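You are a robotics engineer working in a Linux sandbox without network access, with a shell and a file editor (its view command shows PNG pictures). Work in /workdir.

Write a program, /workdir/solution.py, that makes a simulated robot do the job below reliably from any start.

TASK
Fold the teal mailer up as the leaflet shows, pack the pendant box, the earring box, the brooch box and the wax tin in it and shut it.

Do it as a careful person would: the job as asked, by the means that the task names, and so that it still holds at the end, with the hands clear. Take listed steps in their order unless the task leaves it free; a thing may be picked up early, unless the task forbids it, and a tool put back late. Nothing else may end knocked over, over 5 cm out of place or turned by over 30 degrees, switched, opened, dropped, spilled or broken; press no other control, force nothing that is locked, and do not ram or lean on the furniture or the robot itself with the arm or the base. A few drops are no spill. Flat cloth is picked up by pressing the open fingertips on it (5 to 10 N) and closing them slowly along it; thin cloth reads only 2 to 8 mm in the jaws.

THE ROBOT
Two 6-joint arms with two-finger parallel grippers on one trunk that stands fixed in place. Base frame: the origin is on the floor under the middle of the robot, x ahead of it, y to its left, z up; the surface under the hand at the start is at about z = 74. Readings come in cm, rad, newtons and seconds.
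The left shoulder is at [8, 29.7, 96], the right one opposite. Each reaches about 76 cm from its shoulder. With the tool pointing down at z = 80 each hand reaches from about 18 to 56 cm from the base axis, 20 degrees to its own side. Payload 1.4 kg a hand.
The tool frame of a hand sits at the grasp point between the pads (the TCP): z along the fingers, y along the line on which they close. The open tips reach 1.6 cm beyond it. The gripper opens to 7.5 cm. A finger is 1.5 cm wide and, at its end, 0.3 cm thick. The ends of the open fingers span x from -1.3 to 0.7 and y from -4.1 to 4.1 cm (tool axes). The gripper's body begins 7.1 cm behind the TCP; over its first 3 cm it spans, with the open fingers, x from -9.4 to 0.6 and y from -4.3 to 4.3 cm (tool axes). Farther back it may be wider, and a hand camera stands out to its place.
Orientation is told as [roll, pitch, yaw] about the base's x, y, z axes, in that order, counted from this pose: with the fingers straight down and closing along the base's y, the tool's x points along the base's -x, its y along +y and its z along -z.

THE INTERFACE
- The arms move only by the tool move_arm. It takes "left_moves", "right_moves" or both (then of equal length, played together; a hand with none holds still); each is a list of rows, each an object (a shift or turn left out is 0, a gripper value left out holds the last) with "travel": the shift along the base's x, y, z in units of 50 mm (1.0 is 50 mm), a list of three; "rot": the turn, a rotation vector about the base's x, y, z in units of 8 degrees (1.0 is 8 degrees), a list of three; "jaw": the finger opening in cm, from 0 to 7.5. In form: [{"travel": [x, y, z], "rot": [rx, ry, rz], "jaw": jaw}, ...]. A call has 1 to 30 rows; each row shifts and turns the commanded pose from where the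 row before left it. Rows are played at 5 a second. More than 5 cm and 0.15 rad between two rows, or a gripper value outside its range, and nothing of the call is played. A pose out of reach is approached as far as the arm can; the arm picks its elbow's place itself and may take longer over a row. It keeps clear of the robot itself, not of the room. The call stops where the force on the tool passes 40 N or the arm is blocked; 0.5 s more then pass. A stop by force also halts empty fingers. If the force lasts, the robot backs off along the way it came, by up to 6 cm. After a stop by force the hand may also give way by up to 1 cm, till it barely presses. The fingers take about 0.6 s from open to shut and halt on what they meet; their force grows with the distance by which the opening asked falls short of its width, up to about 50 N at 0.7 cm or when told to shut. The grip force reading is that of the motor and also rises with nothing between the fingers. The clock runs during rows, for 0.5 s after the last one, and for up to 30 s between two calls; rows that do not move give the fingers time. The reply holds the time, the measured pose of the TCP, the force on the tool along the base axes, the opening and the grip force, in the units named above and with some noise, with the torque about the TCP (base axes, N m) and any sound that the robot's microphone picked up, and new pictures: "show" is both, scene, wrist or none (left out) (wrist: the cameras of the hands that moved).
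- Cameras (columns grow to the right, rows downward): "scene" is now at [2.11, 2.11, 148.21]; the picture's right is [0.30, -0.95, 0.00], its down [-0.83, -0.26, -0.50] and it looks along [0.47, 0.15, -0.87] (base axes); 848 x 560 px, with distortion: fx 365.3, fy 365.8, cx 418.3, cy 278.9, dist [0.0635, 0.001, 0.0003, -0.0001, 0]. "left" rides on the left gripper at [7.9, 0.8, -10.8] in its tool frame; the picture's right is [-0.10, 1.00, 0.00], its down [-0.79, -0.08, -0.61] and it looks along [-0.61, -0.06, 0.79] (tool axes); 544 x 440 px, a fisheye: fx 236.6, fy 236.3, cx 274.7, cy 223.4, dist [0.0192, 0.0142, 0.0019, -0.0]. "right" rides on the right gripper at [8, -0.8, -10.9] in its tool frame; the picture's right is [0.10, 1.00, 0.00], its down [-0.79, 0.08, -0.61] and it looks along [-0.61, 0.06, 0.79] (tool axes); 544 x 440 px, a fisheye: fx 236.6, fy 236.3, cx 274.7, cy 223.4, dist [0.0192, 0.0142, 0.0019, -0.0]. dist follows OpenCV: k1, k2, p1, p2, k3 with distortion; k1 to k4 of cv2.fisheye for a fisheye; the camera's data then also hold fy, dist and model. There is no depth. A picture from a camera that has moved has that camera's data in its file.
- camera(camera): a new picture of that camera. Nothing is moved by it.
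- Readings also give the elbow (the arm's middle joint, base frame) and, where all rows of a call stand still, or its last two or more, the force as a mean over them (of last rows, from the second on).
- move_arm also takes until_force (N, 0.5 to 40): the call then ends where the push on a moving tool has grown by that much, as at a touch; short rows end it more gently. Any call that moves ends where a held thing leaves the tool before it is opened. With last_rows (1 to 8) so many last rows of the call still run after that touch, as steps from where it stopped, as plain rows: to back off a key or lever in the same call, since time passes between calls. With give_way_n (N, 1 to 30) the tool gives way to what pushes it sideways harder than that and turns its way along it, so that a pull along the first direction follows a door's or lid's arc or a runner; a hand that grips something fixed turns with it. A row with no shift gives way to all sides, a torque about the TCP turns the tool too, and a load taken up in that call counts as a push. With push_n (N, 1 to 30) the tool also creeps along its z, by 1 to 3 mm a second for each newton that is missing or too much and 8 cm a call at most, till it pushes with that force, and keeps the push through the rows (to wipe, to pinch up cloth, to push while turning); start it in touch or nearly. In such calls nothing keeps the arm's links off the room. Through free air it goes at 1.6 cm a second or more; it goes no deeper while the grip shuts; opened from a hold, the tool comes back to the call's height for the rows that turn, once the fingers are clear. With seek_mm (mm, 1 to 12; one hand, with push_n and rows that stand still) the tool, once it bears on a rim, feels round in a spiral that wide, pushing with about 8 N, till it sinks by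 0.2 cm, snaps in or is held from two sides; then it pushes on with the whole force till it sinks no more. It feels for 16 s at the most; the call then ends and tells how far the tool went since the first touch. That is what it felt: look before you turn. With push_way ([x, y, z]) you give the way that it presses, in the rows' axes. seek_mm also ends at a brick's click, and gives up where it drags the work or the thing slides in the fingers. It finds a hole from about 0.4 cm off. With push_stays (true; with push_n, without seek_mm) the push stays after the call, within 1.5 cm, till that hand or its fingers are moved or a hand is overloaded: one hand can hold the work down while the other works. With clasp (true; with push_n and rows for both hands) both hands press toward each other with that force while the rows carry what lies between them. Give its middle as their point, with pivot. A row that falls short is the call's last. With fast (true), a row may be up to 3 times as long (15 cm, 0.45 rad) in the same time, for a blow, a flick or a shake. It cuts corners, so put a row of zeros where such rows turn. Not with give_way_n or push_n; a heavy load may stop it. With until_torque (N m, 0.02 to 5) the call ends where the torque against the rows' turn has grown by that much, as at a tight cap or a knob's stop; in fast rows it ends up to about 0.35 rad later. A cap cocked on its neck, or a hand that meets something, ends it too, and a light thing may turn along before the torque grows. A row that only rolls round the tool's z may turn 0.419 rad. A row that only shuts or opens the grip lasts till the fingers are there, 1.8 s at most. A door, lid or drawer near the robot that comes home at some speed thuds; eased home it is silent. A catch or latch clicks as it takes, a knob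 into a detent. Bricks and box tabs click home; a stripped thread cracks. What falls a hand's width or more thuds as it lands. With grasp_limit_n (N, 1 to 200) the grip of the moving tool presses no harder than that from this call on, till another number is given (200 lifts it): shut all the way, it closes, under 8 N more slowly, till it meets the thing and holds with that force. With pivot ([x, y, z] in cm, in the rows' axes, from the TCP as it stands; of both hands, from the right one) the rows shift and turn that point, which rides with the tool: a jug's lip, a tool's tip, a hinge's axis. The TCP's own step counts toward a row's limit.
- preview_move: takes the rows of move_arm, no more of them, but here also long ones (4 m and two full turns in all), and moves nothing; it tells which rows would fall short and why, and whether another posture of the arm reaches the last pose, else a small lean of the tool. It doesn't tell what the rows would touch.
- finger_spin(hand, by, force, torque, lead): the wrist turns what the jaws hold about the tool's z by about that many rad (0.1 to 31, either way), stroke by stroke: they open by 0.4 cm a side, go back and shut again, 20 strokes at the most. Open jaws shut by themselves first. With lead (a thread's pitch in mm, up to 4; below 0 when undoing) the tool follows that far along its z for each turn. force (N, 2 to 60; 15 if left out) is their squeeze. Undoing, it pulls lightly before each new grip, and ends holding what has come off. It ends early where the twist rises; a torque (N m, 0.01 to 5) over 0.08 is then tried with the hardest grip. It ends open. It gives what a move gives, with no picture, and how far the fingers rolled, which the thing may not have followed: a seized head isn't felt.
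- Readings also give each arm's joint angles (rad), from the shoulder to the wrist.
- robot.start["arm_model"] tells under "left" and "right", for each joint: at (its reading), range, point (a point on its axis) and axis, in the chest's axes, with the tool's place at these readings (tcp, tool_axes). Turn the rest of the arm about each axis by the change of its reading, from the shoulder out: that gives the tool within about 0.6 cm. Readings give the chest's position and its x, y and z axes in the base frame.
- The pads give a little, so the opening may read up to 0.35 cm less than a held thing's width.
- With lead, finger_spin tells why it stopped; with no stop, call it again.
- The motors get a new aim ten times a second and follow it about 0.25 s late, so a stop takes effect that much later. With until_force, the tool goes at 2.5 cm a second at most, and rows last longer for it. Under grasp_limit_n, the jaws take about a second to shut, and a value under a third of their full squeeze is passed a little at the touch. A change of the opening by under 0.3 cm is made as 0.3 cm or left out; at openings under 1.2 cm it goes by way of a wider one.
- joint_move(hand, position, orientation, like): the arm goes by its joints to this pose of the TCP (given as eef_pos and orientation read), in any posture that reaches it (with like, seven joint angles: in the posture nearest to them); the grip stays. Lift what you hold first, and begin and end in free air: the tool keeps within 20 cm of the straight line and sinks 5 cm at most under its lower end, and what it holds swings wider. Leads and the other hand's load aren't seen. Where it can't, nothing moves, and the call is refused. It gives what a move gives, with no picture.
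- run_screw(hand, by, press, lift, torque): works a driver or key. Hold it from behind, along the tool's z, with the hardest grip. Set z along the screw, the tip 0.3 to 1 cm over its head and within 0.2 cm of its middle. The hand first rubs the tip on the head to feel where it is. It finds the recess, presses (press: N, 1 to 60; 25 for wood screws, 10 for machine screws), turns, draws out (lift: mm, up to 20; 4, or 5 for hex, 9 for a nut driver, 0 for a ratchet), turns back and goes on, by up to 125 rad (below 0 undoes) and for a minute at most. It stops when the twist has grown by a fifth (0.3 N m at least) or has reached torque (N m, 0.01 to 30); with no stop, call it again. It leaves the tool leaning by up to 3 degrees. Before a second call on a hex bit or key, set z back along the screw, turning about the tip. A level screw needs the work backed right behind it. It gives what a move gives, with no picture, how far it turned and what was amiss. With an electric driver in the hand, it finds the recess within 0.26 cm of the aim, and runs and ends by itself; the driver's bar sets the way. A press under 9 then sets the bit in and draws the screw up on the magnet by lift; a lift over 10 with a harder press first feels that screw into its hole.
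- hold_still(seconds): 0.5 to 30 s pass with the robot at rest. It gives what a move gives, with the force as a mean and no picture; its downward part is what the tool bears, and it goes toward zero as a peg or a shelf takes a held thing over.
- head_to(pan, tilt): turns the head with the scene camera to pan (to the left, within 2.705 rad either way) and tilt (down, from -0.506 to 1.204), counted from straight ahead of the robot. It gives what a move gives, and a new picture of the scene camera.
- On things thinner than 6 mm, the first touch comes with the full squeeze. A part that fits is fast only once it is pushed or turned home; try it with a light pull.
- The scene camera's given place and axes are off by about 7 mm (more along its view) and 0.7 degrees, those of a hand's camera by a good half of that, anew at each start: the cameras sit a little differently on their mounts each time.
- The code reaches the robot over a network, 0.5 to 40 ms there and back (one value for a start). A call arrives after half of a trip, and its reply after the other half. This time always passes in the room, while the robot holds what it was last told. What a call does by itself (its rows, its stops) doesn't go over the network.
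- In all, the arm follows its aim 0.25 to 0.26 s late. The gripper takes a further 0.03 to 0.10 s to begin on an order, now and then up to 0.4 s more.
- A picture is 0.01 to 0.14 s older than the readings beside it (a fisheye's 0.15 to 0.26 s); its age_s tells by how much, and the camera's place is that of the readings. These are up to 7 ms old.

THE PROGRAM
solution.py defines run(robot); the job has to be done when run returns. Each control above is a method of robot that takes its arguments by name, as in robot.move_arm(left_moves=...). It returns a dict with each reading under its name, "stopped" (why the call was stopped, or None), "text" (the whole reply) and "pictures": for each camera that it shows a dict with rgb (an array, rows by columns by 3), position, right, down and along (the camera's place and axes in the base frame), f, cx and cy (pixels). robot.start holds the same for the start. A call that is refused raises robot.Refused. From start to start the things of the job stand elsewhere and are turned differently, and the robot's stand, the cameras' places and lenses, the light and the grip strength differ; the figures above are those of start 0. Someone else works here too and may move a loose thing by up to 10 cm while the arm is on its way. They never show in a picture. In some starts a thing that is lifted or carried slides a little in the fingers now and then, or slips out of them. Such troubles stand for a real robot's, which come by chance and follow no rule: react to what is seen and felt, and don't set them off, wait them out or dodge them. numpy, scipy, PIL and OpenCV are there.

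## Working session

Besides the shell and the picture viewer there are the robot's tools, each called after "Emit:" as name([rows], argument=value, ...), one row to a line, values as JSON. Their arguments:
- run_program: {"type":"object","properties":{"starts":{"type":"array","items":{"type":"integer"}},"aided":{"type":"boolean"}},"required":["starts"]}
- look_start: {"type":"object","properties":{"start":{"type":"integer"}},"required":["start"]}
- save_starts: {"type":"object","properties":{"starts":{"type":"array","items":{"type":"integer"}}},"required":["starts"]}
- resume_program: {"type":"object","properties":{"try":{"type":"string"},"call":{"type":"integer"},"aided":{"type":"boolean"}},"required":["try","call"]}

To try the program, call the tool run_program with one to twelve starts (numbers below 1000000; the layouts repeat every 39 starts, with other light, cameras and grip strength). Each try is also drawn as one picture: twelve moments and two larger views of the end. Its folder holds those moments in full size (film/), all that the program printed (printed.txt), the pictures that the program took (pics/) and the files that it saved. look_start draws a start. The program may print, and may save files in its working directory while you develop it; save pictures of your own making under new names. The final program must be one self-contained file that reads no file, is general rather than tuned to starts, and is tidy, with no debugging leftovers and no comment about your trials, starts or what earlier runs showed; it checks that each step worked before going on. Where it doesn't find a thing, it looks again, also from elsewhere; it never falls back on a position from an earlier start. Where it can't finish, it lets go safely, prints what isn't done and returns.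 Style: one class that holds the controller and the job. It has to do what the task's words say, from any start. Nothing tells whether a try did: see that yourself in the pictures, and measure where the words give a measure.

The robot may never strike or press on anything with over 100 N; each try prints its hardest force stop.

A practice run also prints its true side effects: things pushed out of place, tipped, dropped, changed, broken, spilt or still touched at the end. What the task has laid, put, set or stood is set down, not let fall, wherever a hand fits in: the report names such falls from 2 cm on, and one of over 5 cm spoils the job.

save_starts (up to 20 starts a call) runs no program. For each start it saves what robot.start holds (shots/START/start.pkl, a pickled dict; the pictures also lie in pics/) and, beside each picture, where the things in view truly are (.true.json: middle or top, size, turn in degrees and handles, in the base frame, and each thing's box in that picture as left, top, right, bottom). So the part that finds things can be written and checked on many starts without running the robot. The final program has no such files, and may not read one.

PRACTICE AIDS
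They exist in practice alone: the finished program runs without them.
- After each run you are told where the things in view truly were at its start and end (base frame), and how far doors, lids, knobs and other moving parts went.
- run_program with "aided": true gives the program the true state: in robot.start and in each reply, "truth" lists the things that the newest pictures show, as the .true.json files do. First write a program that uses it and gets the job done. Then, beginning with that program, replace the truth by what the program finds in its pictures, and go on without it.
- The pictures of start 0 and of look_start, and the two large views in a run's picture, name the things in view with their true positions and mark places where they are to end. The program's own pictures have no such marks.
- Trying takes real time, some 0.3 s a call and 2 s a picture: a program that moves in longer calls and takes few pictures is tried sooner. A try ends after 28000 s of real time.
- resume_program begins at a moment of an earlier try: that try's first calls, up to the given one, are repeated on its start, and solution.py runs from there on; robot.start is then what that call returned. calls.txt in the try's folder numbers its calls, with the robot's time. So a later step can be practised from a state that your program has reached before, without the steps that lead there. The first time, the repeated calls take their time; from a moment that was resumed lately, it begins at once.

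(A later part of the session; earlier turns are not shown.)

```bash
cd /workdir/dev; cat p6_fold.py
```

```text
    # ---- folding ----

    def prise(self, hand):
        """Bends a wing of the flat lid up, so that a finger fits under it.

        One fingertip stands on the lid and the other on the table beyond the wing. The jaws nip the
        wing's edge and go on closing, while the hand rocks over the standing finger.
        """
        def rock(angle, gap, reach, jaw, height=CARD - 0.05, down=0, inward=0):
            return self.to_base(hand, [16.3, 12.13 - reach, height], rx(angle) @ lean(0, 35), jaw,
                                [0, -inward, -down], [0.7, -gap / 2, 1.6])

        def standing(push):
            return rock(start, 6.8, 6.3, 6.8, down=push)

        start, wing = -5.5, 4.5
        self.travel(hand, rock(start, 6.8, 6.3, 6.8, 1.6), 4)
        push = self.bear(hand, standing, 22)
        axis = rz(self.place[2])[:, 0] * SIDE[hand]
        while start < 1.5 and axis @ self.reading[f'{hand}_wrist_torque'] > 0.3:        # all the load is on the outer finger
            start, push = start + 1, push + 1.5 + (22 - self.reading[f'{hand}_force'][2]) / 2
            self.follow(hand, [standing(push)])
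        start += (0, -1.5, 1)[self.round % 3]
        self.follow(hand, [rock(start, 6.1, 6.2, wing - 0.3, down=push + 1, inward=4)], 0.5, grasp_limit_n=7.5)
        gap, poses = max(wing + 0.5, self.reading[f'{hand}_finger_gap'] - 0.6), []
        for angle in np.linspace(start + 2.5, 24, 4):
            reach = wing + gap * cos(angle) - np.sqrt(wing**2 - (gap * sin(angle))**2)
            poses.append(rock(angle, gap, reach, None, down=push + 1, inward=4))
        self.follow(hand, poses, 0.45)
        self.wait(0.5)
        self.angles[f'{hand} wing'] = 14 if self.reading[f'{hand}_finger_gap'] > wing else 5
        self.follow(hand, [rock(24, gap, reach, gap + 1.2, 0.6), rock(12, gap, reach, gap + 1.2, 2.5)], grasp_limit_n=200)

    def sweep(self, hand, behind, angles, finger=TIP, step=1.2):
        """Pushes a panel round its crease; behind gives the hand's stop for each angle."""
        self.stroke(hand, [behind(angle) for angle in angles], step, finger)

    def raise_back(self, hand, start, far, rest):
        """Gets behind the lid, under its raised wing at first, and folds the back wall over that far, to stay at rest."""
        def behind(angle, v=None):
            v = v or np.interp(angle, [0, 10, 25], [8.7, 8.4, 6.5])
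            flat = lean(np.interp(angle, [0, 15, 60, 120, 160], [65, 78, 78, 68, 55]), np.interp(angle, [0, 60, 140], [22, 16, 5]))
            axes = flat @ rz(np.interp(angle, [0, 20, 140], [0, 12, 100]))
            return [5.15 + 11.5 * cos(angle) + 0.15 * sin(angle), v, 0.25 + 11.5 * sin(angle)], axes

        finger = np.array([0.6, 3.75, 1.6])
        if far < 90:
            self.hold_down(OTHER[hand], 0, 6, lean(35, 0, -90), 20)
        else:
            self.hold_down(OTHER[hand], -2, 11, lean(40, 10), 21)
        self.reach(hand, *behind(start, 13.2), 7.5, 4, finger)
        way = [angle for angle in (5, 10, 17, 25, 40, 55, 70, 80, 95, 110, 125, 140, 148) if start < angle < far]
        self.sweep(hand, behind, [start, *way, far], finger)
        self.wait(5)
        self.sweep(hand, behind, np.linspace(far, rest - 8, 6), finger, 1.5)
        self.angles['back'] = rest
        self.stroke(hand, [behind(rest - 8, 15)], 2, finger)

    def raise_front(self, hand):
        """Gets under the front wall while the other hand tips the mailer back, and folds it far over, so that it stays upright."""
        def tipping(angle):
            angle = self.angles['back'] - angle
            return [5.15 + 14.5 * cos(angle) - 0.4 * sin(angle), 4.5, 0.15 + 14.5 * sin(angle)], lean(30, 15, -90)

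        def pressed(angle, force=3.3):
            reach = np.interp(angle, [0, 40, 90], [4.7, 4.5, 4.2])
            along, across = np.array([-cos(angle), 0, sin(angle)]), np.array([sin(angle), 0, cos(angle)])
            late = np.interp(angle, [20, 120], [0, 1])
            return ([-5.15, 2.5, 0.15] + reach * along - 0.3 * across, lean(12 + 10 * late, 29 + 19 * late, -90 - 15 * late),
                    0, force * across * np.interp(angle, [8, 30, 135, 145], [0, 1, 1, 1.8]))

        other, axes, flat = OTHER[hand], pressed(0)[1], self.angles['front'] < 20
        self.reach(hand, [-12, 2.5, 1.2], axes, 0, 4)
        if flat:
            self.reach(other, *tipping(-14), 0, 12)
            self.sweep(other, tipping, [-5, 4, 13], step=0.6)
        self.stroke(hand, [([-11, 2.5, 0.6], axes), ([-9.9, 2.5, 0.6], axes)], 0.7)
        if flat:
            self.sweep(other, tipping, [4, -5, -14], step=0.6)
        self.hold_down(other, 0.9, 2.8, lean(43, 8, -90), 23)
        self.sweep(hand, pressed, [20, 35, 50, 65, 80, 95, 110, 125, 135, 145], step=0.8)
        self.wait(5)
        self.sweep(hand, lambda angle: pressed(angle, 0), [130, 110, 90, 70], step=1.2)
        self.angles['front'] = 78
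        self.stroke(hand, [(pressed(70)[0] + [-1, 0, 3], pressed(70)[1])], 2)

    def fold_ear(self, hand, wall):
        """Folds an ear far in, so that it stays inside the side wall. A low push spares the wall's own crease."""
        ear, sign = f'{hand} {wall} ear', 1 if wall == 'back' else -1
        rot, shift = fold(self.angles)[wall]

        def pressed(angle, force=1.1, reach=None):
            reach = reach or np.interp(angle, [0, 60], [4.0, 3.7])
            along, across = np.array([0, cos(angle), sin(angle)]), np.array([0, -sin(angle), cos(angle)])
            late = np.interp(angle, [30, 120], [0, 1])
            axes = lean(45, 27 - 10 * late, -108 - 12 * late) if wall == 'back' else lean(42, 0, -90 + 20 * late)
            low = np.interp(angle, [60, 135], [1.6, 1.0])
            return (rot @ ([sign * (5.15 + low), 8.5, 0.15] + reach * along - 0.3 * across) + shift, axes,
                    0, force * rot @ across * np.interp(angle, [0, 20], [0, 1]))

        self.hold_down(OTHER[hand], -0.3, 3, lean(42, 4, -90), 20, 9)
        self.reach(hand, *pressed(-15, 0, 7.5)[:3], 7)
        self.sweep(hand, pressed, [-25, 0, 20, 40, 60, 80, 100, 120, 134], step=0.8)
        self.wait(5)
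        self.sweep(hand, lambda angle: pressed(angle, 0), [120, 100, 65])
        self.angles[ear] = 80
        self.stroke(hand, [(pressed(65)[0] + [0, 4, 2], pressed(65)[1])], 2)

    def hold_ears(self, hand):
        """Pins the mailer by the two ears of one side. Gives the poses that draw them together, which stands their walls up."""
        def pressing(push, gap=5.0):
            return self.to_base(hand, [0, 9.2, 3.7 + 0.3 * gap], rz(-3) @ lean(45, 0, 90), gap, [0, 0, -push], [-1.3, 0, 0.5])

        tcp, *rest = pressing(0)
        self.travel(hand, (tcp + [0, 0, 1.2], *rest), 8)
        push = self.bear(hand, pressing, 18)
        return [pressing(push, gap) for gap in np.repeat([4.4, 3.8, 3.2, 2.7, 2.2], 2)]

    def stands(self, hand):
        """Whether a side wall stands, with its inner wall rolled in."""
        outer, top, inner = (self.angles[f'{hand} {name}'] for name in ('outer', 'top', 'inner'))
        return outer > 78 and outer + top + inner > 240

    def hold_for_side(self, hand):
        """Holds the mailer with the other hand: by that hand's side wall if it stands, else on the floor."""
        if self.stands(OTHER[hand]):
            self.hold_side(OTHER[hand])
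        else:
            self.hold_down(OTHER[hand], 0, 3.5, lean(40, 4, -90), 20, 9)

    def lift_side(self, hand):
        """Gets under a side wall while the other hand tips the mailer, and stands it up, so that it stays half raised."""
        def stop(v, z, out=40, force=0.0, ahead=30):
            return [-0.7, v, z], lean(out, ahead), 0, [0, -force, 0]

        other = OTHER[hand]
        self.hold_front(other)
        self.reach(hand, *stop(22, 0.9, ahead=15)[:3], 7)
        self.follow(other, [self.on_front(other, tip=5)], 0.4)
        self.stroke(hand, [stop(21, 0.7, ahead=15), stop(19.1, 0.7, ahead=15)], 0.8)
        self.follow(other, [self.on_front(other), self.on_front(other, down=6)], 0.4)
        self.stroke(hand, [stop(19.0, 1.8, 42, 0.2, 15), stop(18.3, 4.0, 44, 0.4, 20), stop(16.5, 6.5, 44, 0.5),
                           stop(14, 8.5, 42, 0.5), stop(11, 9.6, 40, 0.5), stop(8, 9.7, 35, 0.5)], 0.8)
        self.wait(3)
        self.stroke(hand, [stop(12, 9.6), stop(16, 8.5), stop(18, 9.5)], 1.5)
        self.angles.update({f'{hand} outer': 45, f'{hand} inner': 8})

    def crease_side(self, hand):
        """Breaks the crease at the outer wall's top, which the narrow strip beside it would otherwise leave straight."""
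        def clamped(outer, inner, jaw=0, spare=0.35, force=0):
            along = np.array([0, cos(outer), sin(outer)])
            point = [-1.5, 8.83, 0.15] + 5.31 * along + spare * np.array([0, cos(inner), sin(inner)])
            return point, lean(90 - inner, 28), jaw, -force * along

        finger, outer = np.array([0.7, 0, 1.6]), self.angles[f'{hand} outer']
        inner = outer + self.angles[f'{hand} top'] + self.angles[f'{hand} inner']
        self.hold_for_side(hand)
        self.reach(hand, *clamped(outer, inner, 4, 7.5)[:3], 11, finger)
        self.stroke(hand, [clamped(outer, (outer + inner) / 2, 4)], 1.0, finger)
        self.stroke(hand, [clamped(outer, outer + 3)] * 2, 1, finger, grasp_limit_n=30)
        for stage in ((36, 70), (25, 95), (14, 115)):
            self.stroke(hand, [clamped(*stage, force=1.5)], 0.5, finger)
        self.wait(5)
        self.stroke(hand, [clamped(30, 115), clamped(45, 115), clamped(58, 112)], 0.5, finger)
        self.wait(2)
        self.stroke(hand, [clamped(45, 103), clamped(33, 95), clamped(33, 95, 2.5), clamped(33, 95, 2.5), clamped(33, 97, 2.5, 7.5)],
                    1.0, finger, grasp_limit_n=200)
        self.angles.update({f'{hand} outer': 36, f'{hand} top': 48, f'{hand} inner': 10})

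    def roll_side(self, hand):
        """One finger stands the outer wall up and backs it, while the other rolls the inner wall in until its tab clicks."""
        def backed(outer, out, gap, force, reach=4.3, down=0, jaw=None):
            along, across = np.array([0, cos(outer), sin(outer)]), np.array([0, -sin(outer), cos(outer)])
            return self.to_base(hand, [-0.9, 8.83, 0.15] + reach * along - 0.15 * across, lean(out, 33),
                                gap if jaw is None else jaw, force * across - [0, 0, down], [0.7, gap / 2, 1.6])

        clicks = self.clicks
        self.pressed.discard(hand)
        draw = self.hold_side(OTHER[hand]) if self.stands(OTHER[hand]) else self.hold_ears(OTHER[hand])
        self.travel(hand, backed(14, 55, 7.5, 0, 7.5), 11)
        self.follow(hand, [backed(20, 55, 7.5, 0, 4.6)], 1)
        self.follow(hand, [backed(outer, 55 + outer / 18, 7.5, np.interp(outer, [30, 87], [0, 1.4])) for outer in (30, 45, 60, 75, 87)], 0.6)
        self.angles[f'{hand} outer'] = 87
        self.follow(hand, [backed(87, 60, gap, 1.4) for gap in (7, 6.5, 6, 5.5)], 0.3)
        self.follow(hand, [backed(87, 45, 5.5, 1.2), backed(87, 33, 5.2, 1)], 0.3)
        self.angles.update({f'{hand} top': 60, f'{hand} inner': 15})
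        if draw:
            self.follow(OTHER[hand], draw)
            self.angles.update(front=90, back=90)
        self.follow(hand, [backed(87, *stop) for stop in ((22, 4.9, 0.8, 4.2, 1), (12, 4.6, 0.6, 4.0, 2), (3, 4.5, 0.5, 3.0, 3), (3, 4.4, 0.5, 2.0, 3),
                                                         (3, 4.2, 0.5, 1.0, 3), (3, 3.9, 0.5, 0.5, 3))], 0.3)
        self.follow(hand, [backed(90, 1, gap, 0.8, 0.6, 0, 0) for gap in (3, 2.2, 1.5, 1, 1, 1, 1, 1)], 0.5, grasp_limit_n=25)
        self.angles.update({f'{hand} {name}': 90 for name in ('outer', 'top', 'inner', 'front ear', 'back ear')})
        self.seat_tab(hand, clicks)

    def astride(self, hand, height, jaw, down=0, ahead=33, u=-0.9):
        """The pose with the jaws on both faces of a side wall."""
        return self.to_base(hand, [u, 8.5, height], lean(0, ahead), jaw, [0, 0, -down], [0.7, 0, 1.6])

    def seat_tab(self, hand, clicks):
        """The tab still rides on the floor: grips the wall under its ridge and draws it down into its slot."""
        self.follow(hand, [self.astride(hand, height, 1.4) for height in (1, 1, 1, 4.2, 4.2)], 0.6, grasp_limit_n=200)
        self.follow(hand, [self.astride(hand, 4.2, 0)] * 6, grasp_limit_n=13)
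        self.let_go(OTHER[hand])
        self.park(OTHER[hand])
        for down in (7, 10, 13, 16):
            self.follow(hand, [self.astride(hand, 4.2 - down / 40, 0, down)] * 2)
            if self.clicks > clicks:
                break

    def press_ridge(self, hand):
        """Presses a side wall's tab right home, with the fingers' slanted edges across its ridge."""
        def pressing(push):
            return self.to_base(hand, [-1.6, 8.3, 5.7], rz(-5) @ lean(35, 0, 90), 3, [0, 0, -push], [-1.3, 0, 0.5])

        tcp, *rest = pressing(0)
        self.travel(hand, (tcp + [0, 0, 1.2], *rest), 8)
        self.bear(hand, pressing, 20)
        self.pressed.add(hand)

    def hold_side(self, hand):
        """Holds the mailer by a finished side wall."""
        self.travel(hand, self.astride(hand, 3.1, 3.5, 0, 45, -1.7), 8)
        self.follow(hand, [self.astride(hand, 3.1, 0, down, 45, -1.7) for down in (0, 0, 0, 0, 0, 0, 6)], grasp_limit_n=30)
```

```bash
cd /workdir/dev; cat p7_pack.py p8_shut.py p9_main.py devtail.py
```

```text
    # ---- moving the things ----

    @staticmethod
    def span(name, turn):
        """A thing's width between jaws that head that far off its long side."""
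        length, width, _ = THINGS[name]
        return length if abs(sin(turn)) > 0.7 else width

    @staticmethod
    def clasp(spot, grip, height, jaw=None):
        """The pose with the jaws across a thing at a spot, with that thing so far off the table.

        A grip is the hand's heading from the thing's long side, its pitch, and how far the fingertips stay before the middle.
        """
        turn, pitch, before = grip
        rot, origin = frame(np.add(spot, [0, 0, turn]))
        axes = rot @ lean(0, pitch)
        return origin + rot @ [-before, 0, height + 0.4] - axes @ [0.7, 0, 1.6], axes, jaw, FREE

    def can_grip(self, hand, name, spot, grip):
        card = card_points(self.angles, self.place)
        obstacles = np.vstack([self.obstacles(name), card[card[:, 2] > TABLE + 0.6]])
        return all(self.can_reach(hand, self.clasp(spot, grip, height, self.span(name, grip[0]) + 2), obstacles, 0.6)
                   for height in (0, 3))

    def packing_grip(self, name, spot):
        """The hand and the grip with which a thing can go from a spot straight into its slot, or None."""
        hand = 'left' if spot[1] > 0 else 'right'
        for turn in np.array([0, -30, 30]) - spot[2] if name == 'wax tin' else (90, -90):
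            grip = (turn, *SLOTS[name][2:])
            if cos(spot[2] + turn) > 0.5 and self.can_grip(hand, name, spot, grip):
                return hand, grip
        return None

    def elbow_room(self):
        """The outline of the table's part that the mailer and the hands still need."""
        if all(map(self.stands, SIDE)):
            points = card_points(self.angles, self.place) * [1, 2, 1] - [0, self.place[1], 0]
        else:
            goal = self.goal()
            way = wrap(goal - self.place)
            points = np.vstack([card_points(self.angles, self.place + k * way) for k in np.linspace(0, 1, 6)]
                               + [grid(place[0] + np.array([-8, 8]), place[1] + np.array([-23, 23])).reshape(-1, 3) for place in (goal, BENCH)])
        return cv2.convexHull(points[:, :2].astype(np.float32))

    def is_ready(self, name, spot, room, margin=3.0):
        """Whether a thing at a spot is out of the way, and handy for packing."""
        return (spot[0] < 55 and cv2.pointPolygonTest(room, tuple(map(float, spot[:2])), True) < -margin
                and self.packing_grip(name, spot) is not None)

    def free_spots(self, name, hand):
        """Spots on the hand's side where a thing would be ready, and would leave the others so; the handiest first."""
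        room, was = self.elbow_room(), self.things[name]
        others = [other for other, spot in self.things.items() if other != name and self.is_ready(other, spot, room)]
        best = (BENCH[0] + 2.5 * SLOTS[name][0], 31)
        for x, y in sorted(product(range(28, 54, 2), range(27, 47, 2)), key=lambda point: np.hypot(*np.subtract(point, best))):
            spot = np.array([x, y * SIDE[hand], 90.0])
            if x > self.table[0] + 4.5 and all(np.hypot(*(spot - at)[:2]) > 8.5 for other, at in self.things.items() if other != name):
                self.things[name] = spot
                fits = self.is_ready(name, spot, room, 5) and all(self.is_ready(other, self.things[other], room) for other in others)
                self.things[name] = was
                if fits:
                    yield spot

    def pick(self, hand, name, grip):
        """Looks at a thing from close by, takes it and lifts it a little. Gives the spot where it lay."""
        width = self.span(name, grip[0])
        wide = min(7.5, width + 2.2)
        self.travel(hand, self.clasp(self.things[name], grip, 3, wide), 8)
        self.wait(0.5)
        was, spot = self.things[name], self.find_thing(self.snap(hand), name, self.things[name], 3)
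        if spot is None or np.hypot(*(spot - was)[:2]) > 1.2:
            if not self.is_doubted(was, 1):
                self.doubted.append(was)
                raise Trouble(f'the {name} is not where it was')
            spot = was.copy()
        spot[2] = was[2] if name == 'wax tin' else was[2] + (spot[2] - was[2] + 45) % 90 - 45
        self.follow(hand, [self.clasp(spot, grip, 2.5), self.clasp(spot, grip, 0)], 0.8)
        self.follow(hand, [self.clasp(spot, grip, 0, 0)] * 6, grasp_limit_n=18)
        if abs(self.reading[f'{hand}_finger_gap'] - width) > 0.7:
            raise Trouble(f'the jaws missed the {name}')
        self.load = hand, self.clasp(spot, grip, 0)
        self.follow(hand, [self.clasp(spot, grip, 2.8)])
        return spot

    def set_down(self, hand, name, spot, grip, floor=0.0):
        self.follow(hand, [self.clasp(spot, grip, floor - 0.05)], 0.8)
        self.load, self.things[name] = None, spot
        jaw = self.reading[f'{hand}_finger_gap'] + 0.9
        self.follow(hand, [self.clasp(spot, grip, floor, jaw)] * 3 + [self.clasp(spot, grip, 3)], 1.2, grasp_limit_n=200)

    def ways_aside(self, name):
        """Hands and grips that can take a thing to a spot where it is ready for packing, and those spots."""
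        spot = self.things[name]
        for hand in sorted(SIDE, key=lambda hand: -SIDE[hand] * spot[1]):
            away = spot[:2] - self.arm[hand]['point'][0][:2]
            ahead = np.degrees(np.arctan2(away[1], away[0])) - spot[2]
            turns = (ahead + np.array([0, -30, 30, -60, 60, -90, 90]) if name == 'wax tin'
                     else sorted((0, 90, 180, 270), key=lambda turn: -cos(turn - ahead)))
            grips = [(turn + twist, pitch, 0)
                     for twist, turn, pitch in product((0, -10, 10, -20, 20), turns, (20, 30, 10, 38, 0, 44, 49))]
            grips = list(islice((grip for grip in grips if self.can_grip(hand, name, spot, grip)), 6))
            for goal, grip, swing in product(islice(self.free_spots(name, hand), 6), grips, (0, -35, 35, 180, 145, 215)):
                goal = np.r_[goal[:2], swing - grip[0] if name == 'wax tin' else swing + 90]
                if (abs(wrap(goal[2] - spot[2])) < 140 and abs(wrap(goal[2] + grip[0])) < 95
                        and self.packing_grip(name, goal) and self.can_grip(hand, name, goal, grip)):
                    yield name, hand, grip, goal

    def set_aside(self, name, hand, grip, goal):
        self.pick(hand, name, grip)
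        self.follow(hand, [self.clasp(goal, grip, 2.8)], 2)
        self.set_down(hand, name, goal, grip)

    def pack(self, name):
        """Carries a thing over the side wall and sets it down in its slot."""
        if not self.packing_grip(name, self.things[name]):
            raise Trouble(f'no hand gets at the {name}')
        hand, grip = self.packing_grip(name, self.things[name])
        self.pick(hand, name, grip)
        u, v = SLOTS[name][:2]
        rot, origin = frame(self.place)
        gate, over, slot = (np.r_[(origin + rot @ [*point, 0])[:2], self.place[2] - grip[0]]
                            for point in ((-3, 20 * SIDE[hand]), (u - 0.6, v), (u, v)))
        self.follow(hand, [self.clasp(gate, grip, 2.8), self.clasp(gate, grip, 6.6), self.clasp(over, grip, 6.6), self.clasp(slot, grip, 4)], 2)
        self.set_down(hand, name, slot, grip, CARD)
        self.follow(hand, [self.clasp(over, grip, 7), self.clasp(gate, grip, 7)], 2)

    # ---- shutting ----

    def fold_wing(self, hand):
        """Folds a wing of the lid far in, so that it will enter the side wall."""
        wing = f'{hand} wing'
        rot, shift = fold(self.angles)['lid']

        def pressed(angle, force=1.2, reach=3.2):
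            along, across = np.array([0, cos(angle), sin(angle)]), np.array([0, -sin(angle), cos(angle)])
            late = np.interp(angle, [30, 120], [0, 1])
            return (rot @ ([14.6, 7.72, 0.15] + reach * along - 0.3 * across) + shift, lean(50, 20 + 2 * late, -105 - 10 * late),
                    0, force * rot @ across * np.interp(angle, [0, 20], [0, 1]))

        self.hold_side(OTHER[hand])
        self.reach(hand, *pressed(-15, 0, 7.5)[:3], 9)
        self.sweep(hand, pressed, [-25, 0, 20, 40, 60, 80, 100, 120, 135, 160], step=0.8)
        self.wait(5)
        self.sweep(hand, lambda angle: pressed(angle, 0), [120, 100, 65])
        self.angles[wing] = 85
        self.stroke(hand, [(pressed(65)[0] + [0, 5, 1], pressed(65)[1])], 2)

    def bend_tuck(self, hand):
        """Clamps the tuck flap and turns it forward on the upright lid."""
        def clamped(angle, jaw=0, down=0, spare=1.7, lid=0):
            along = np.array([-sin(lid), 0, cos(lid)])
            point = [5.15, 1, 5.46] + 9.96 * along + spare * np.array([-sin(angle), 0, cos(angle)])
            return point, ry(-angle) @ lean(30, 0, -90), jaw, -down * along

        lid = self.angles['lid'] + self.angles['back'] - 90
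        self.reach(hand, *clamped(lid + 10, 5, 0, 6.5, lid)[:3], 22)
        self.stroke(hand, [clamped(lid + 5, 5, lid=lid)], 1.2)
        self.stroke(hand, [clamped(lid + 5, lid=lid)] * 6, grasp_limit_n=25)
        self.sweep(hand, lambda angle: clamped(angle, 0, 3, lid=-angle / 20), [20, 40, 60, 80])
        self.wait(4)
        self.sweep(hand, clamped, [65, 48])
        self.stroke(hand, [clamped(48, 3)] * 3 + [clamped(48, 3, 0, 6.5)], 1.5, grasp_limit_n=200)
        self.angles['tuck'] = 45

    def close_lid(self, hand):
        """With one finger on the lid and one on the tuck flap, brings the flap in behind the front wall."""
        def cornered(lid, pitch, depth=1.6, gap=2.6, down=0):
            along, across = np.array([-sin(lid), 0, cos(lid)]), np.array([-cos(lid), 0, -sin(lid)])
            point = [5.15, 2, 5.46] + (9.96 - depth) * along - 0.15 * across
            return self.to_base(hand, point, ry(-pitch) @ lean(30, 0, -90), gap, [0, 0, -down], [0.7, gap / 2, 1.6])

        self.travel(hand, cornered(0, 5, -4.5), 22)
        for depth in (-2, -1, 0, 1, 1.6):
            self.follow(hand, [cornered(0, 3, depth, down=np.interp(depth, [-2, 0], [0, 2.5]))], 0.6)
            self.angles['tuck'] = 90 + np.degrees(np.arctan2(depth, 2.6))
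        for lid in (15, 30, 45, 58, 65, 70):
            self.angles['lid'] = lid
            self.follow(hand, [cornered(lid, 3 + 0.8 * lid, down=2)], 0.7)
        self.angles['tuck'] = 100
        self.follow(hand, [cornered(72, 35, down=1.5), cornered(75, 15, down=1.5), cornered(76, 15, gap=5, down=1.5)], 0.7)
        for lid, down in ((82, 2), (90, 3), (92, 6)):
            self.angles.update(lid=lid, tuck=90)
            self.follow(hand, [cornered(lid, 12, gap=5, down=down)], 0.5)
        self.wait(6)

    # ---- the job ----

    def steps(self):
        """The steps in their order: what is to be done, whether it is, how often it may be tried, and how."""
        angles = self.angles
        if not self.packed:
            yield 'find the things', len(self.things) == len(THINGS), 6, self.search
            room = self.elbow_room()
            astray = [name for name, spot in self.things.items() if not (self.inside(spot) or self.is_ready(name, spot, room))]
            move = next((move for name in astray for move in self.ways_aside(name)), None)
            yield 'lay the things ready', move is None, 16, lambda: self.set_aside(*move)
        if angles['front'] < 60:
            yield 'push the mailer into place', self.lies_well(), 60, self.shove
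        if angles['back'] < 12:
            prised = angles['left wing'] > 8 and self.tries['prise up a wing'] > self.tries['lift the lid']
            yield 'prise up a wing', prised, 8, lambda: self.prise('left')
        start = max(0, angles['back'] - 14)
        yield 'lift the lid', angles['back'] > 30, 5, lambda: self.raise_back('left', start, 86, 44)
        yield 'raise the back wall', angles['back'] > 68, 4, lambda: self.raise_back('left', start, 154, 78)
        yield 'raise the front wall', angles['front'] > 68, 5, lambda: self.raise_front('left')
        if angles['lid'] < 50:
            yield 'draw the mailer into place', self.lies_well(), 25, self.drag
        for hand, wall in product(SIDE, ('back', 'front')):
            ear = f'{hand} {wall} ear'
            yield f'fold the {ear} in', self.stands(hand) or angles[ear] > 70, 4, lambda: self.fold_ear(hand, wall)
        for hand in SIDE:
            yield f'lift the {hand} wall', angles[f'{hand} outer'] > 27, 4, lambda: self.lift_side(hand)
            yield f'crease the {hand} wall', angles[f'{hand} top'] > 30, 4, lambda: self.crease_side(hand)
            yield f'roll the {hand} wall in', self.stands(hand), 4, lambda: self.roll_side(hand)
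            yield f'press the {hand} tab home', hand in self.pressed, 4, lambda: self.press_ridge(hand)
        if not self.packed:
            for name in SLOTS:
                yield f'pack the {name}', self.inside(self.things[name]), 5, lambda: self.pack(name)
            self.packed = True
        if angles['lid'] < 50:
            for hand in SIDE:
                yield f'fold the {hand} wing in', angles[f'{hand} wing'] > 75, 4, lambda: self.fold_wing(hand)
            yield 'bend the tuck flap', angles['tuck'] > 35, 4, lambda: self.bend_tuck('left')
        yield 'shut the lid', angles['lid'] > 86, 4, lambda: self.close_lid('left')

    def withdraw(self):
        """Puts back what is still carried, lets go and parks the hands."""
        for _ in range(3):
            try:
                if self.load:
                    self.travel(*self.load, 7)
                    self.load = None
                for hand in self.mover, OTHER[self.mover]:
                    self.park(hand)
                return
            except Trouble:
                continue
        raise Trouble('the hands cannot get clear')

    def set_up(self):
        """Finds the flat mailer, the flaws of the arms and the cameras, and the free part of the table."""
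        for pan, tilt in ((0, 1.05), (0, 1.05), (0.25, 0.95), (-0.25, 0.95)):
            self.reading = self.robot.head_to(pan=pan, tilt=tilt)
            self.withdraw()
            if self.calibrate():
                self.survey(self.snap())
                return self.look()
        raise Trouble('it is not in sight')

    def attempt(self, what, action):
        """Tries a step once, and looks at what has come of it."""
        self.round = self.tries[what]
        self.tries[what] += 1
        try:
            action()
        except Trouble as trouble:
            print(f'While trying to {what}: {trouble}.')
        self.withdraw()
        self.look()

    def run(self):
        what = 'find the flat mailer'
        try:
            if self.table is None:
                self.set_up()
            while step := next((step for step in self.steps() if not step[1]), None):
                what, _, limit, action = step
                if self.tries[what] >= limit:
                    raise Trouble(f'{limit} tries have failed')
                self.attempt(what, action)
        except Trouble as trouble:
            print(f'Not done: {what}, and all that follows it ({trouble}).')
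            with suppress(Trouble):
                self.withdraw()
        else:
            print('The mailer is folded, packed and shut.')


def run(robot):
    Job(robot).run()

import pickle, time, traceback
np.set_printoptions(precision=2, suppress=True, linewidth=200)
SHORT={'front wall':'front','back wall':'back','lid':'lid','tuck flap':'tuck'}
for _h in SIDE:
    for _a,_b in (('front ear',)*2,('back ear',)*2,('outer wall','outer'),('wall top','top'),('inner wall','inner'),('lid wing','wing')): SHORT[f'{_h} {_a}']=f'{_h} {_b}'
LOGF=open('log.txt','w',buffering=1)
def log(*a): print(*a,file=LOGF)
short=lambda k:k.replace('left ','L').replace('right ','R').replace(' ear','E')
class Spy:
    def __init__(s,rb): s.rb=rb; s.start=rb.start; s.Refused=rb.Refused; s.n=0; s.T={}; s.fresh=set(); s.see(rb.start)
    def see(s,r):
        if 'truth' in r:
            s.fresh=set()
            for t in r['truth']:
                k=t['name'].replace('teal mailer ',''); k=SHORT.get(k,k); s.T[k]=t; s.fresh.add(k)
            if 'back' not in s.fresh and {'lid','teal mailer'}<=s.fresh:
                m=s.T['teal mailer']; d=rz(-m['yaw']-90)@np.subtract(s.T['lid']['centre'],m['centre']); l=s.T['lid']['now']
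                s.T['back']=dict(now=round(np.degrees(np.arctan2(d[2],d[0]-5.15)-np.arctan2(4.98*sin(l),5.32+4.98*cos(l))),1),fake=1); s.fresh.add('back')
    def __getattr__(s,k):
        f=getattr(s.rb,k)
        def g(**kw):
            r=f(**kw); s.n+=1; s.see(r)
            ex=[l[:150] for l in r['text'].split('\n') if l and not l.startswith(('stops so far','t:','left_','right_','chest','head','left joints','right joints'))] if k!='camera' else []
            if ex or r['stopped']:
                st=[x.name for x in traceback.extract_stack() if x.name not in('g','play','follow','stroke','<lambda>','attempt','run')]
                log(f'  [{s.n}]',st[-1],*(ex or [r['stopped']]),r['left_force'],r['right_force'])
            return r
        return g
class Dev(Job):
    trust=False; trace=False; stop_at=None; traced=()
    def __init__(s,robot,state=None):
        spy=Spy(robot); Job.__init__(s,spy); s.k=0; s.last={}
        if state:
            d=pickle.load(open('/workdir/runs/'+state+'.pkl','rb')); spy.n=d.pop('n'); spy.T.update(d.pop('T',{})); s.__dict__.update(d)
    def state(s):
        d={k:v for k,v in s.__dict__.items() if k not in('robot','fit','pics','union','trust','trace','traced','stop_at') and not callable(v)}; d['n']=s.robot.n; d['T']=dict(s.robot.T)
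        d['reading']={k:v for k,v in s.reading.items() if k not in('pictures','truth')}; return d
    def save(s,name): pickle.dump(s.state(),open(name+'.pkl','wb'))
    def A(s,*names):
        T=s.robot.T; return ' '.join(f"{short(k)}={T[k]['now']}" for k in names if k in s.robot.fresh)
    def tplace(s,fresh=None):
        T=s.robot.T; fresh=fresh or s.robot.fresh; m=T['teal mailer']; ang={k:T[k]['now'] for k in PANELS if k in T and 'now' in T[k]}; poses=fold(ang)
        A=[[0,0]];B=[m['centre'][:2]]
        C={'front':(-7.82,0),'back':(7.81,0),'lid':(15.45,0),'tuck':(22.76,0),**{f'{h} {n}':(u,v*g) for h,g in SIDE.items() for n,u,v in(('outer',0,11.48),('top',0,14.47),('inner',0,17.4))}}
        for k,c in C.items():
            if k in fresh and 'fake' not in T[k] and PANELS[k][0] in fresh|{'floor'}: A.append((poses[k][0]@[*c,.15]+poses[k][1])[:2]); B.append(T[k]['centre'][:2])
        A=np.array(A);B=np.array(B); a=A-A.mean(0); b=B-B.mean(0)
        yaw=np.degrees(np.arctan2((a[:,0]*b[:,1]-a[:,1]*b[:,0]).sum(),(a*b).sum())) if len(A)>2 else m['yaw']+90
        return np.r_[m['centre'][:2],yaw]
    def note(s,h):
        if s.trace==2: Job.snap(s)
        T=s.robot.T; seen=s.__dict__.setdefault('seen',{})
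        ch=[k for k in PANELS if k in s.robot.fresh and 'now' in T[k] and abs(T[k]['now']-seen.get(k,0))>1.5]
        for k in ch: seen[k]=T[k]['now']
        pl=()
        if 'teal mailer' in T:
            m=T['teal mailer']; pl=(*m['centre'][:2],m['yaw']+90); old=s.__dict__.get('pl',(0,0,0)); pl=s.__dict__.update(pl=pl) or pl if np.abs(np.subtract(pl,old)*[1,1,.15]).max()>.25 else ()
        st=[x for x in traceback.extract_stack() if x.name not in('note','play','follow','stroke','sweep','reach')][-1]
        log(f"    [{s.robot.n}] {st.name[:9]} {h[0]} {s.where(h).round(1)} g{s.reading[h+'_finger_gap']:.1f}/{s.reading[h+'_gripper_force']:.0f} F{np.round(s.reading[h+'_force'])}",s.A(*ch),*pl)
    def snap(s,cam='scene'):
        p=Job.snap(s,cam); s.__dict__.setdefault('pics',[]).append(p); s.__dict__.setdefault('union',set()).update(s.robot.fresh); s.pics=s.pics[-3:]
        return p
    def pack_pics(s,pics): return [{k:(cv2.imencode('.png',v)[1] if k=='rgb' else v) for k,v in p.items() if k not in('teal','wood','card','balanced')} for p in pics]
    def find_thing(s,p,name,near=(50,0),within=70):
        r=Job.find_thing(s,p,name,near,within)
        if within<60:
            t=s.robot.T.get(name); tr=None if t is None else np.r_[t['centre'][:2],t['yaw']]+s.off
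            pickle.dump(dict(s.state(),pics=s.pack_pics([p]),name=name,near=near,got=r,true=tr),open(f'pick{s.k:02}.pkl','wb'))
            log('  wrist',name,'was',near.round(1),'got',r if r is None else r.round(1),'true',tr if tr is None else tr.round(1))
        return r
    def look(s):
        s.union=set(); before=s.state(); before.update(place=s.place.copy(),angles=dict(s.angles),backdrop=dict(s.backdrop)); t=time.process_time(); err=None
        if s.trust==2:
            s.wait(0.5); [s.evidence(s.snap(c)) for c in('scene',*SIDE)]; s.misfit=0
        else:
            try: Job.look(s)
            except Trouble as e: err=e
        T=s.robot.T; U=s.union; tr={k:T[k]['now'] for k in CREASES if k in U}; tp=None; o=''
        if 'teal mailer' in U:
            tp=s.tplace(U)
            if 'off' not in s.__dict__: s.off=wrap(s.place-tp)
            tp=tp+s.off; o=f' err {wrap(s.place-tp).round(1)}'
        things={k:np.r_[T[k]['centre'][:2],T[k]['yaw']]+s.off for k in THINGS if k in U}
        rec=dict(before,pics=s.pack_pics(s.pics),true_angles=tr,true_place=tp,true_things=things,T=dict(T),got=(s.place.copy(),dict(s.angles),dict(s.things)))
        pickle.dump(rec,open(f'rec{s.k:02}.pkl','wb'))
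        ch=[k for k in CREASES if abs(tr.get(k,s.angles[k])-s.last.get(k,0))>2.5]
        for k in ch: s.last[k]=tr.get(k,s.angles[k])
        o+=' | '+' '.join(f'{short(k)}={s.last[k]:.0f}'+'?'*(k not in tr) for k in ch)
        if s.trust!=2:
            bad=[f'{short(k)} {s.angles[k]:.0f}/{tr[k]:.0f}' for k in tr if abs(tr[k]-s.angles[k])>5]
            if not s.packed:
                bad+=[f'{k[:4]} none' for k in THINGS if k not in s.things]
                bad+=[f'{k[:4]} {d.round(1)}' for k in things if k in s.things for d in [np.r_[(s.things[k]-things[k])[:2],((s.things[k]-things[k])[2]+90)%180-90 if k!='wax tin' else 0]] if (np.abs(d)>[.6,.6,8]).any()]
            if bad: o+=' | BAD '+', '.join(bad)
            o+=f' | fit {s.misfit:.3f} cpu {time.process_time()-t:.0f}'+(' FAILED' if err else '')
        if s.trust:
            s.place=tp; s.angles={**before['angles'],**tr}; s.things.update(things)
        elif err: raise err
        s.save(f's{s.k:02}')
        log(f'   [{s.robot.n}] t{s.reading["t"]:.0f} P{s.place.round(1)}'+o)
    def attempt(s,what,action):
        if s.stop_at and s.stop_at in what: raise Trouble('stop here')
        s.k+=1; log(f'{s.k} {what}'+f' #{s.tries[what]}'*(s.tries[what]>0))
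        def act():
            try: action()
            except Trouble as e:
                log('  TROUBLE',str(e)[:110],' > '.join(f'{x.name}:{x.lineno}' for x in traceback.extract_tb(e.__traceback__)[2:5])); raise
        s.trace=2*any(k in what for k in s.traced); Job.attempt(s,what,act)
    def play(s,paths,**o):
        try: Job.play(s,paths,**o)
        finally:
            if s.trace and s.place is not None: s.note(next(iter(paths)))

def guarded(f):
    def run(robot):
        try: f(robot)
        except Trouble as e:
            tb=traceback.extract_tb(e.__traceback__); print('TROUBLE',str(e)[:90],' > '.join(f'{x.name}:{x.lineno}' for x in tb[1:]))
    return run
```

```bash
cd /workdir; ls runs/065_start1/pics | sed -n 1,200p | tr '\n' ' '; sed -n 160,195p runs/065_start1/calls.txt | cut -c1-200; grep -n "raise the front" -A16 runs/065_start10/log.txt | head -24| cut -c1-200;  grep -n "raise the front" -A16 runs/065_start34/log.txt | head -24 | cut -c1-200
```

```text
000_left.json 000_left.png 000_right.json 000_right.png 000_scene.json 000_scene.png 001_scene.json 001_scene.png 004_scene.json 004_scene.png 007_left.json 007_left.png 011_left.json 011_left.png 014_left.json 014_left.png 018_left.json 018_left.png 021_left.json 021_left.png 025_left.json 025_left.png 028_left.json 028_left.png 034_right.json 034_right.png 037_right.json 037_right.png 041_right.json 041_right.png 044_right.json 044_right.png 048_right.json 048_right.png 051_right.json 051_right.png 055_right.json 055_right.png 058_scene.json 058_scene.png 059_scene.json 059_scene.png 061_scene.json 061_scene.png 062_left.json 062_left.png 063_right.json 063_right.png 067_left.json 067_left.png 080_scene.json 080_scene.png 081_left.json 081_left.png 082_right.json 082_right.png 085_right.json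 085_right.png 097_scene.json 097_scene.png 098_left.json 098_left.png 099_right.json 099_right.png 102_right.json 102_right.png 114_scene.json 114_scene.png 115_left.json 115_left.png 116_right.json 116_right.png 122_scene.json 122_scene.png 123_left.json 123_left.png 124_right.json 124_right.png 126_scene.json 126_scene.png 128_scene.json 128_scene.png 130_scene.json 130_scene.png 132_scene.json 132_scene.png 134_scene.json 134_scene.png 136_scene.json 136_scene.png 138_scene.json 138_scene.png 141_scene.json 141_scene.png 143_scene.json 143_scene.png 145_scene.json 145_scene.png 146_left.json 146_left.png 147_right.json 147_right.png 162_scene.json 162_scene.png 163_left.json 163_left.png 164_right.json 164_right.png 180_scene.json 180_scene.png 181_left.json 181_left.png 182_right.json 182_right.png 187_scene.json 187_scene.png 188_left.json 188_left.png 189_right.json 189_right.png 191_scene.json 191_scene.png 193_scene.json 193_scene.png 195_scene.json 195_scene.png 197_scene.json 197_scene.png 199_scene.json 199_scene.png 201_scene.json 201_scene.png 203_scene.json 203_scene.png 205_scene.json 205_scene.png 207_scene.json 207_scene.png 210_scene.json 210_scene.png 212_scene.json 212_scene.png 214_scene.json 214_scene.png 216_scene.json 216_scene.png 218_scene.json 218_scene.png 219_left.json 219_left.png 220_right.json 220_right.png 234_scene.json 234_scene.png 235_left.json 235_left.png 236_right.json 236_right.png 249_scene.json 249_scene.png 250_left.json 250_left.png 251_right.json 251_right.png 264_scene.json 264_scene.png 265_left.json 265_left.png 266_right.json 266_right.png 279_scene.json 279_scene.png 280_left.json 280_left.png 281_right.json 281_right.png 294_scene.json 294_scene.png 295_left.json 295_left.png 296_right.json 296_right.png 160 251.4 s hold_still
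161 251.4 s camera
162 251.5 s camera
163 251.5 s camera
164 255.3 s move_arm
165 255.3 s camera
166 258.6 s move_arm
167 258.6 s camera
168 261.6 s move_arm
169 261.6 s camera
170 263.0 s move_arm
171 263.0 s camera
172 265.9 s move_arm
173 265.9 s camera
174 267.9 s move_arm
175 267.9 s camera
176 269.9 s move_arm
177 269.9 s camera
178 271.2 s move_arm
179 271.2 s camera
180 275.4 s move_arm
181 275.4 s camera
182 281.0 s hold_still
183 283.1 s move_arm
184 283.1 s camera
185 284.1 s move_arm
186 284.1 s camera
187 288.0 s move_arm
188 288.0 s camera
189 293.4 s move_arm
190 293.4 s camera
191 294.5 s hold_still
192 294.5 s camera
193 294.5 s camera
194 294.5 s camera
195 298.8 s move_arm
59:23 raise the front wall
60-    [263] travel l [-12.    2.7   1.2] g0.0/45 F[ 0. -0.  0.] back=75.5 42.1 -0.8 -7.0
61-    [265] travel r [ 4.2  4.5 14.6] g0.0/42 F[-2. -1. -1.] lid=3.1 Lwing=14.9
62-    [267] raise_fro r [11.   4.4 13.4] g0.0/42 F[3. 1. 1.] back=70.8
63-    [269] raise_fro l [-9.9  2.6  0.6] g0.0/45 F[-1.  0.  0.] 
64-    [271] raise_fro r [ 4.3  4.5 14.5] g0.0/43 F[ 2.  0. -1.] 
65-    [273] travel r [1.1 2.4 1.7] g0.0/43 F[ 0. -1.  0.] 
66-    [275] bear r [0.9 2.7 0.3] g0.0/42 F[0. 1. 7.] 
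67-    [277] bear r [ 0.5  3.1 -0.2] g0.0/42 F[ 0.  1. 18.] 
68-    [279] raise_fro l [-2.3  3.4  2. ] g0.0/45 F[-1. -1.  3.] 
69-    [282] raise_fro l [-6.8  2.7  4.2] g0.0/45 F[ 0.  0. -0.] 
70-    [284] raise_fro l [-7.9  2.6  7.2] g0.0/45 F[ 0.  1. -2.] 
71-    [286] travel l [-16.7  33.1  19.2] g0.0/45 F[ 2. -1.  1.] 
72-    [288] travel r [-9.6 34.7 19.4] g0.0/42 F[ 1. -0.  1.] 
73-   [292] t512 P[41.1 -0.7 -6.3] err [-0.2  0.2  0.2] | front=78?
74-24 draw the mailer into place
75-   [301] t526 P[41.1 -0.7 -6.3] err [0.9 0.7 6.3] | 
72:29 raise the front wall
73-    [309] travel l [-12.4   2.4   1. ] g0.0/39 F[ 0. -0. -0.] back=76.6 40.3 -0.4 3.0
74-    [311] travel r [ 4.3  4.3 14.5] g0.0/43 F[-3. -1.  1.] Lwing=17.2
75-    [313] raise_fro r [11.   4.3 13.3] g0.0/43 F[-0.  1.  1.] back=71.0
76-    [315] raise_fro l [-10.2   2.6   0.4] g0.0/40 F[0. 0. 0.] 
77-    [317] raise_fro r [ 4.3  4.3 14.4] g0.0/43 F[2. 1. 0.]  40.6 -0.4 3.0
78-    [319] travel r [1.2 2.2 1.5] g0.0/44 F[ 0. -1.  2.] 
79-    [321] bear r [1.1 2.3 0.5] g0.0/43 F[ 0. -0. 11.] 
80-    [323] bear r [0.6 2.4 0.1] g0.0/42 F[-2. -3. 23.] 
81-    [325] raise_fro l [-2.4  3.1  1.9] g0.0/39 F[-1.  0.  2.] 
82-    [328] raise_fro l [-7.1  2.4  4. ] g0.0/39 F[ 1. -1. -1.] 
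83-    [330] raise_fro l [-8.2  2.4  6.8] g0.0/40 F[ 2. -0. -1.] 
84-    [332] travel l [-11.3  35.2  19.2] g0.0/39 F[ 1. -0.  0.] 
85-    [334] travel r [-14.3  32.5  19.2] g0.0/43 F[2. 1. 0.] 
86-   [338] t548 P[41.  -0.5  2.5] err [-0.5 -0.1  0.4] | front=78?
87-30 fold the left back ear in
88-   [352] t584 P[41.  -0.5  1.8] err [0.  0.  0.7] | LbackE=80?
```

```bash
cd /workdir; mkdir -p /tmp/o63; tar xzf bak/dev_063.tgz -C /tmp/o63; ls /tmp/o63 /tmp/o63/dev | head -80; grep -n "def prise" -A75 /tmp/o63/dev/p6_fold.py | cut -c1-200
```

```text
/tmp/o63:
alldry.py
cam.py
d.sh
devtail.py
dry.py
e0.py
e1.py
e2.py
e3.py
e4.py
e5.py
e6.py
e7.py
e8.py
e9.py
geo.py
job.py
kin.py
lib0.py
mk.sh
mklay.py
p1_head.py
p2_arm.py
p3_cal.py
p4_see.py
p5_move.py
p6_fold.py
p7_pack.py
p8_shut.py
p9_main.py
rec.py
sheet.py
t1.py
v1.py
v2.py
v3.py
v4.py
vis0.py
vis1.pyls: cannot access '/tmp/o63/dev': No such file or directory
grep: /tmp/o63/dev/p6_fold.py: No such file or directory
```

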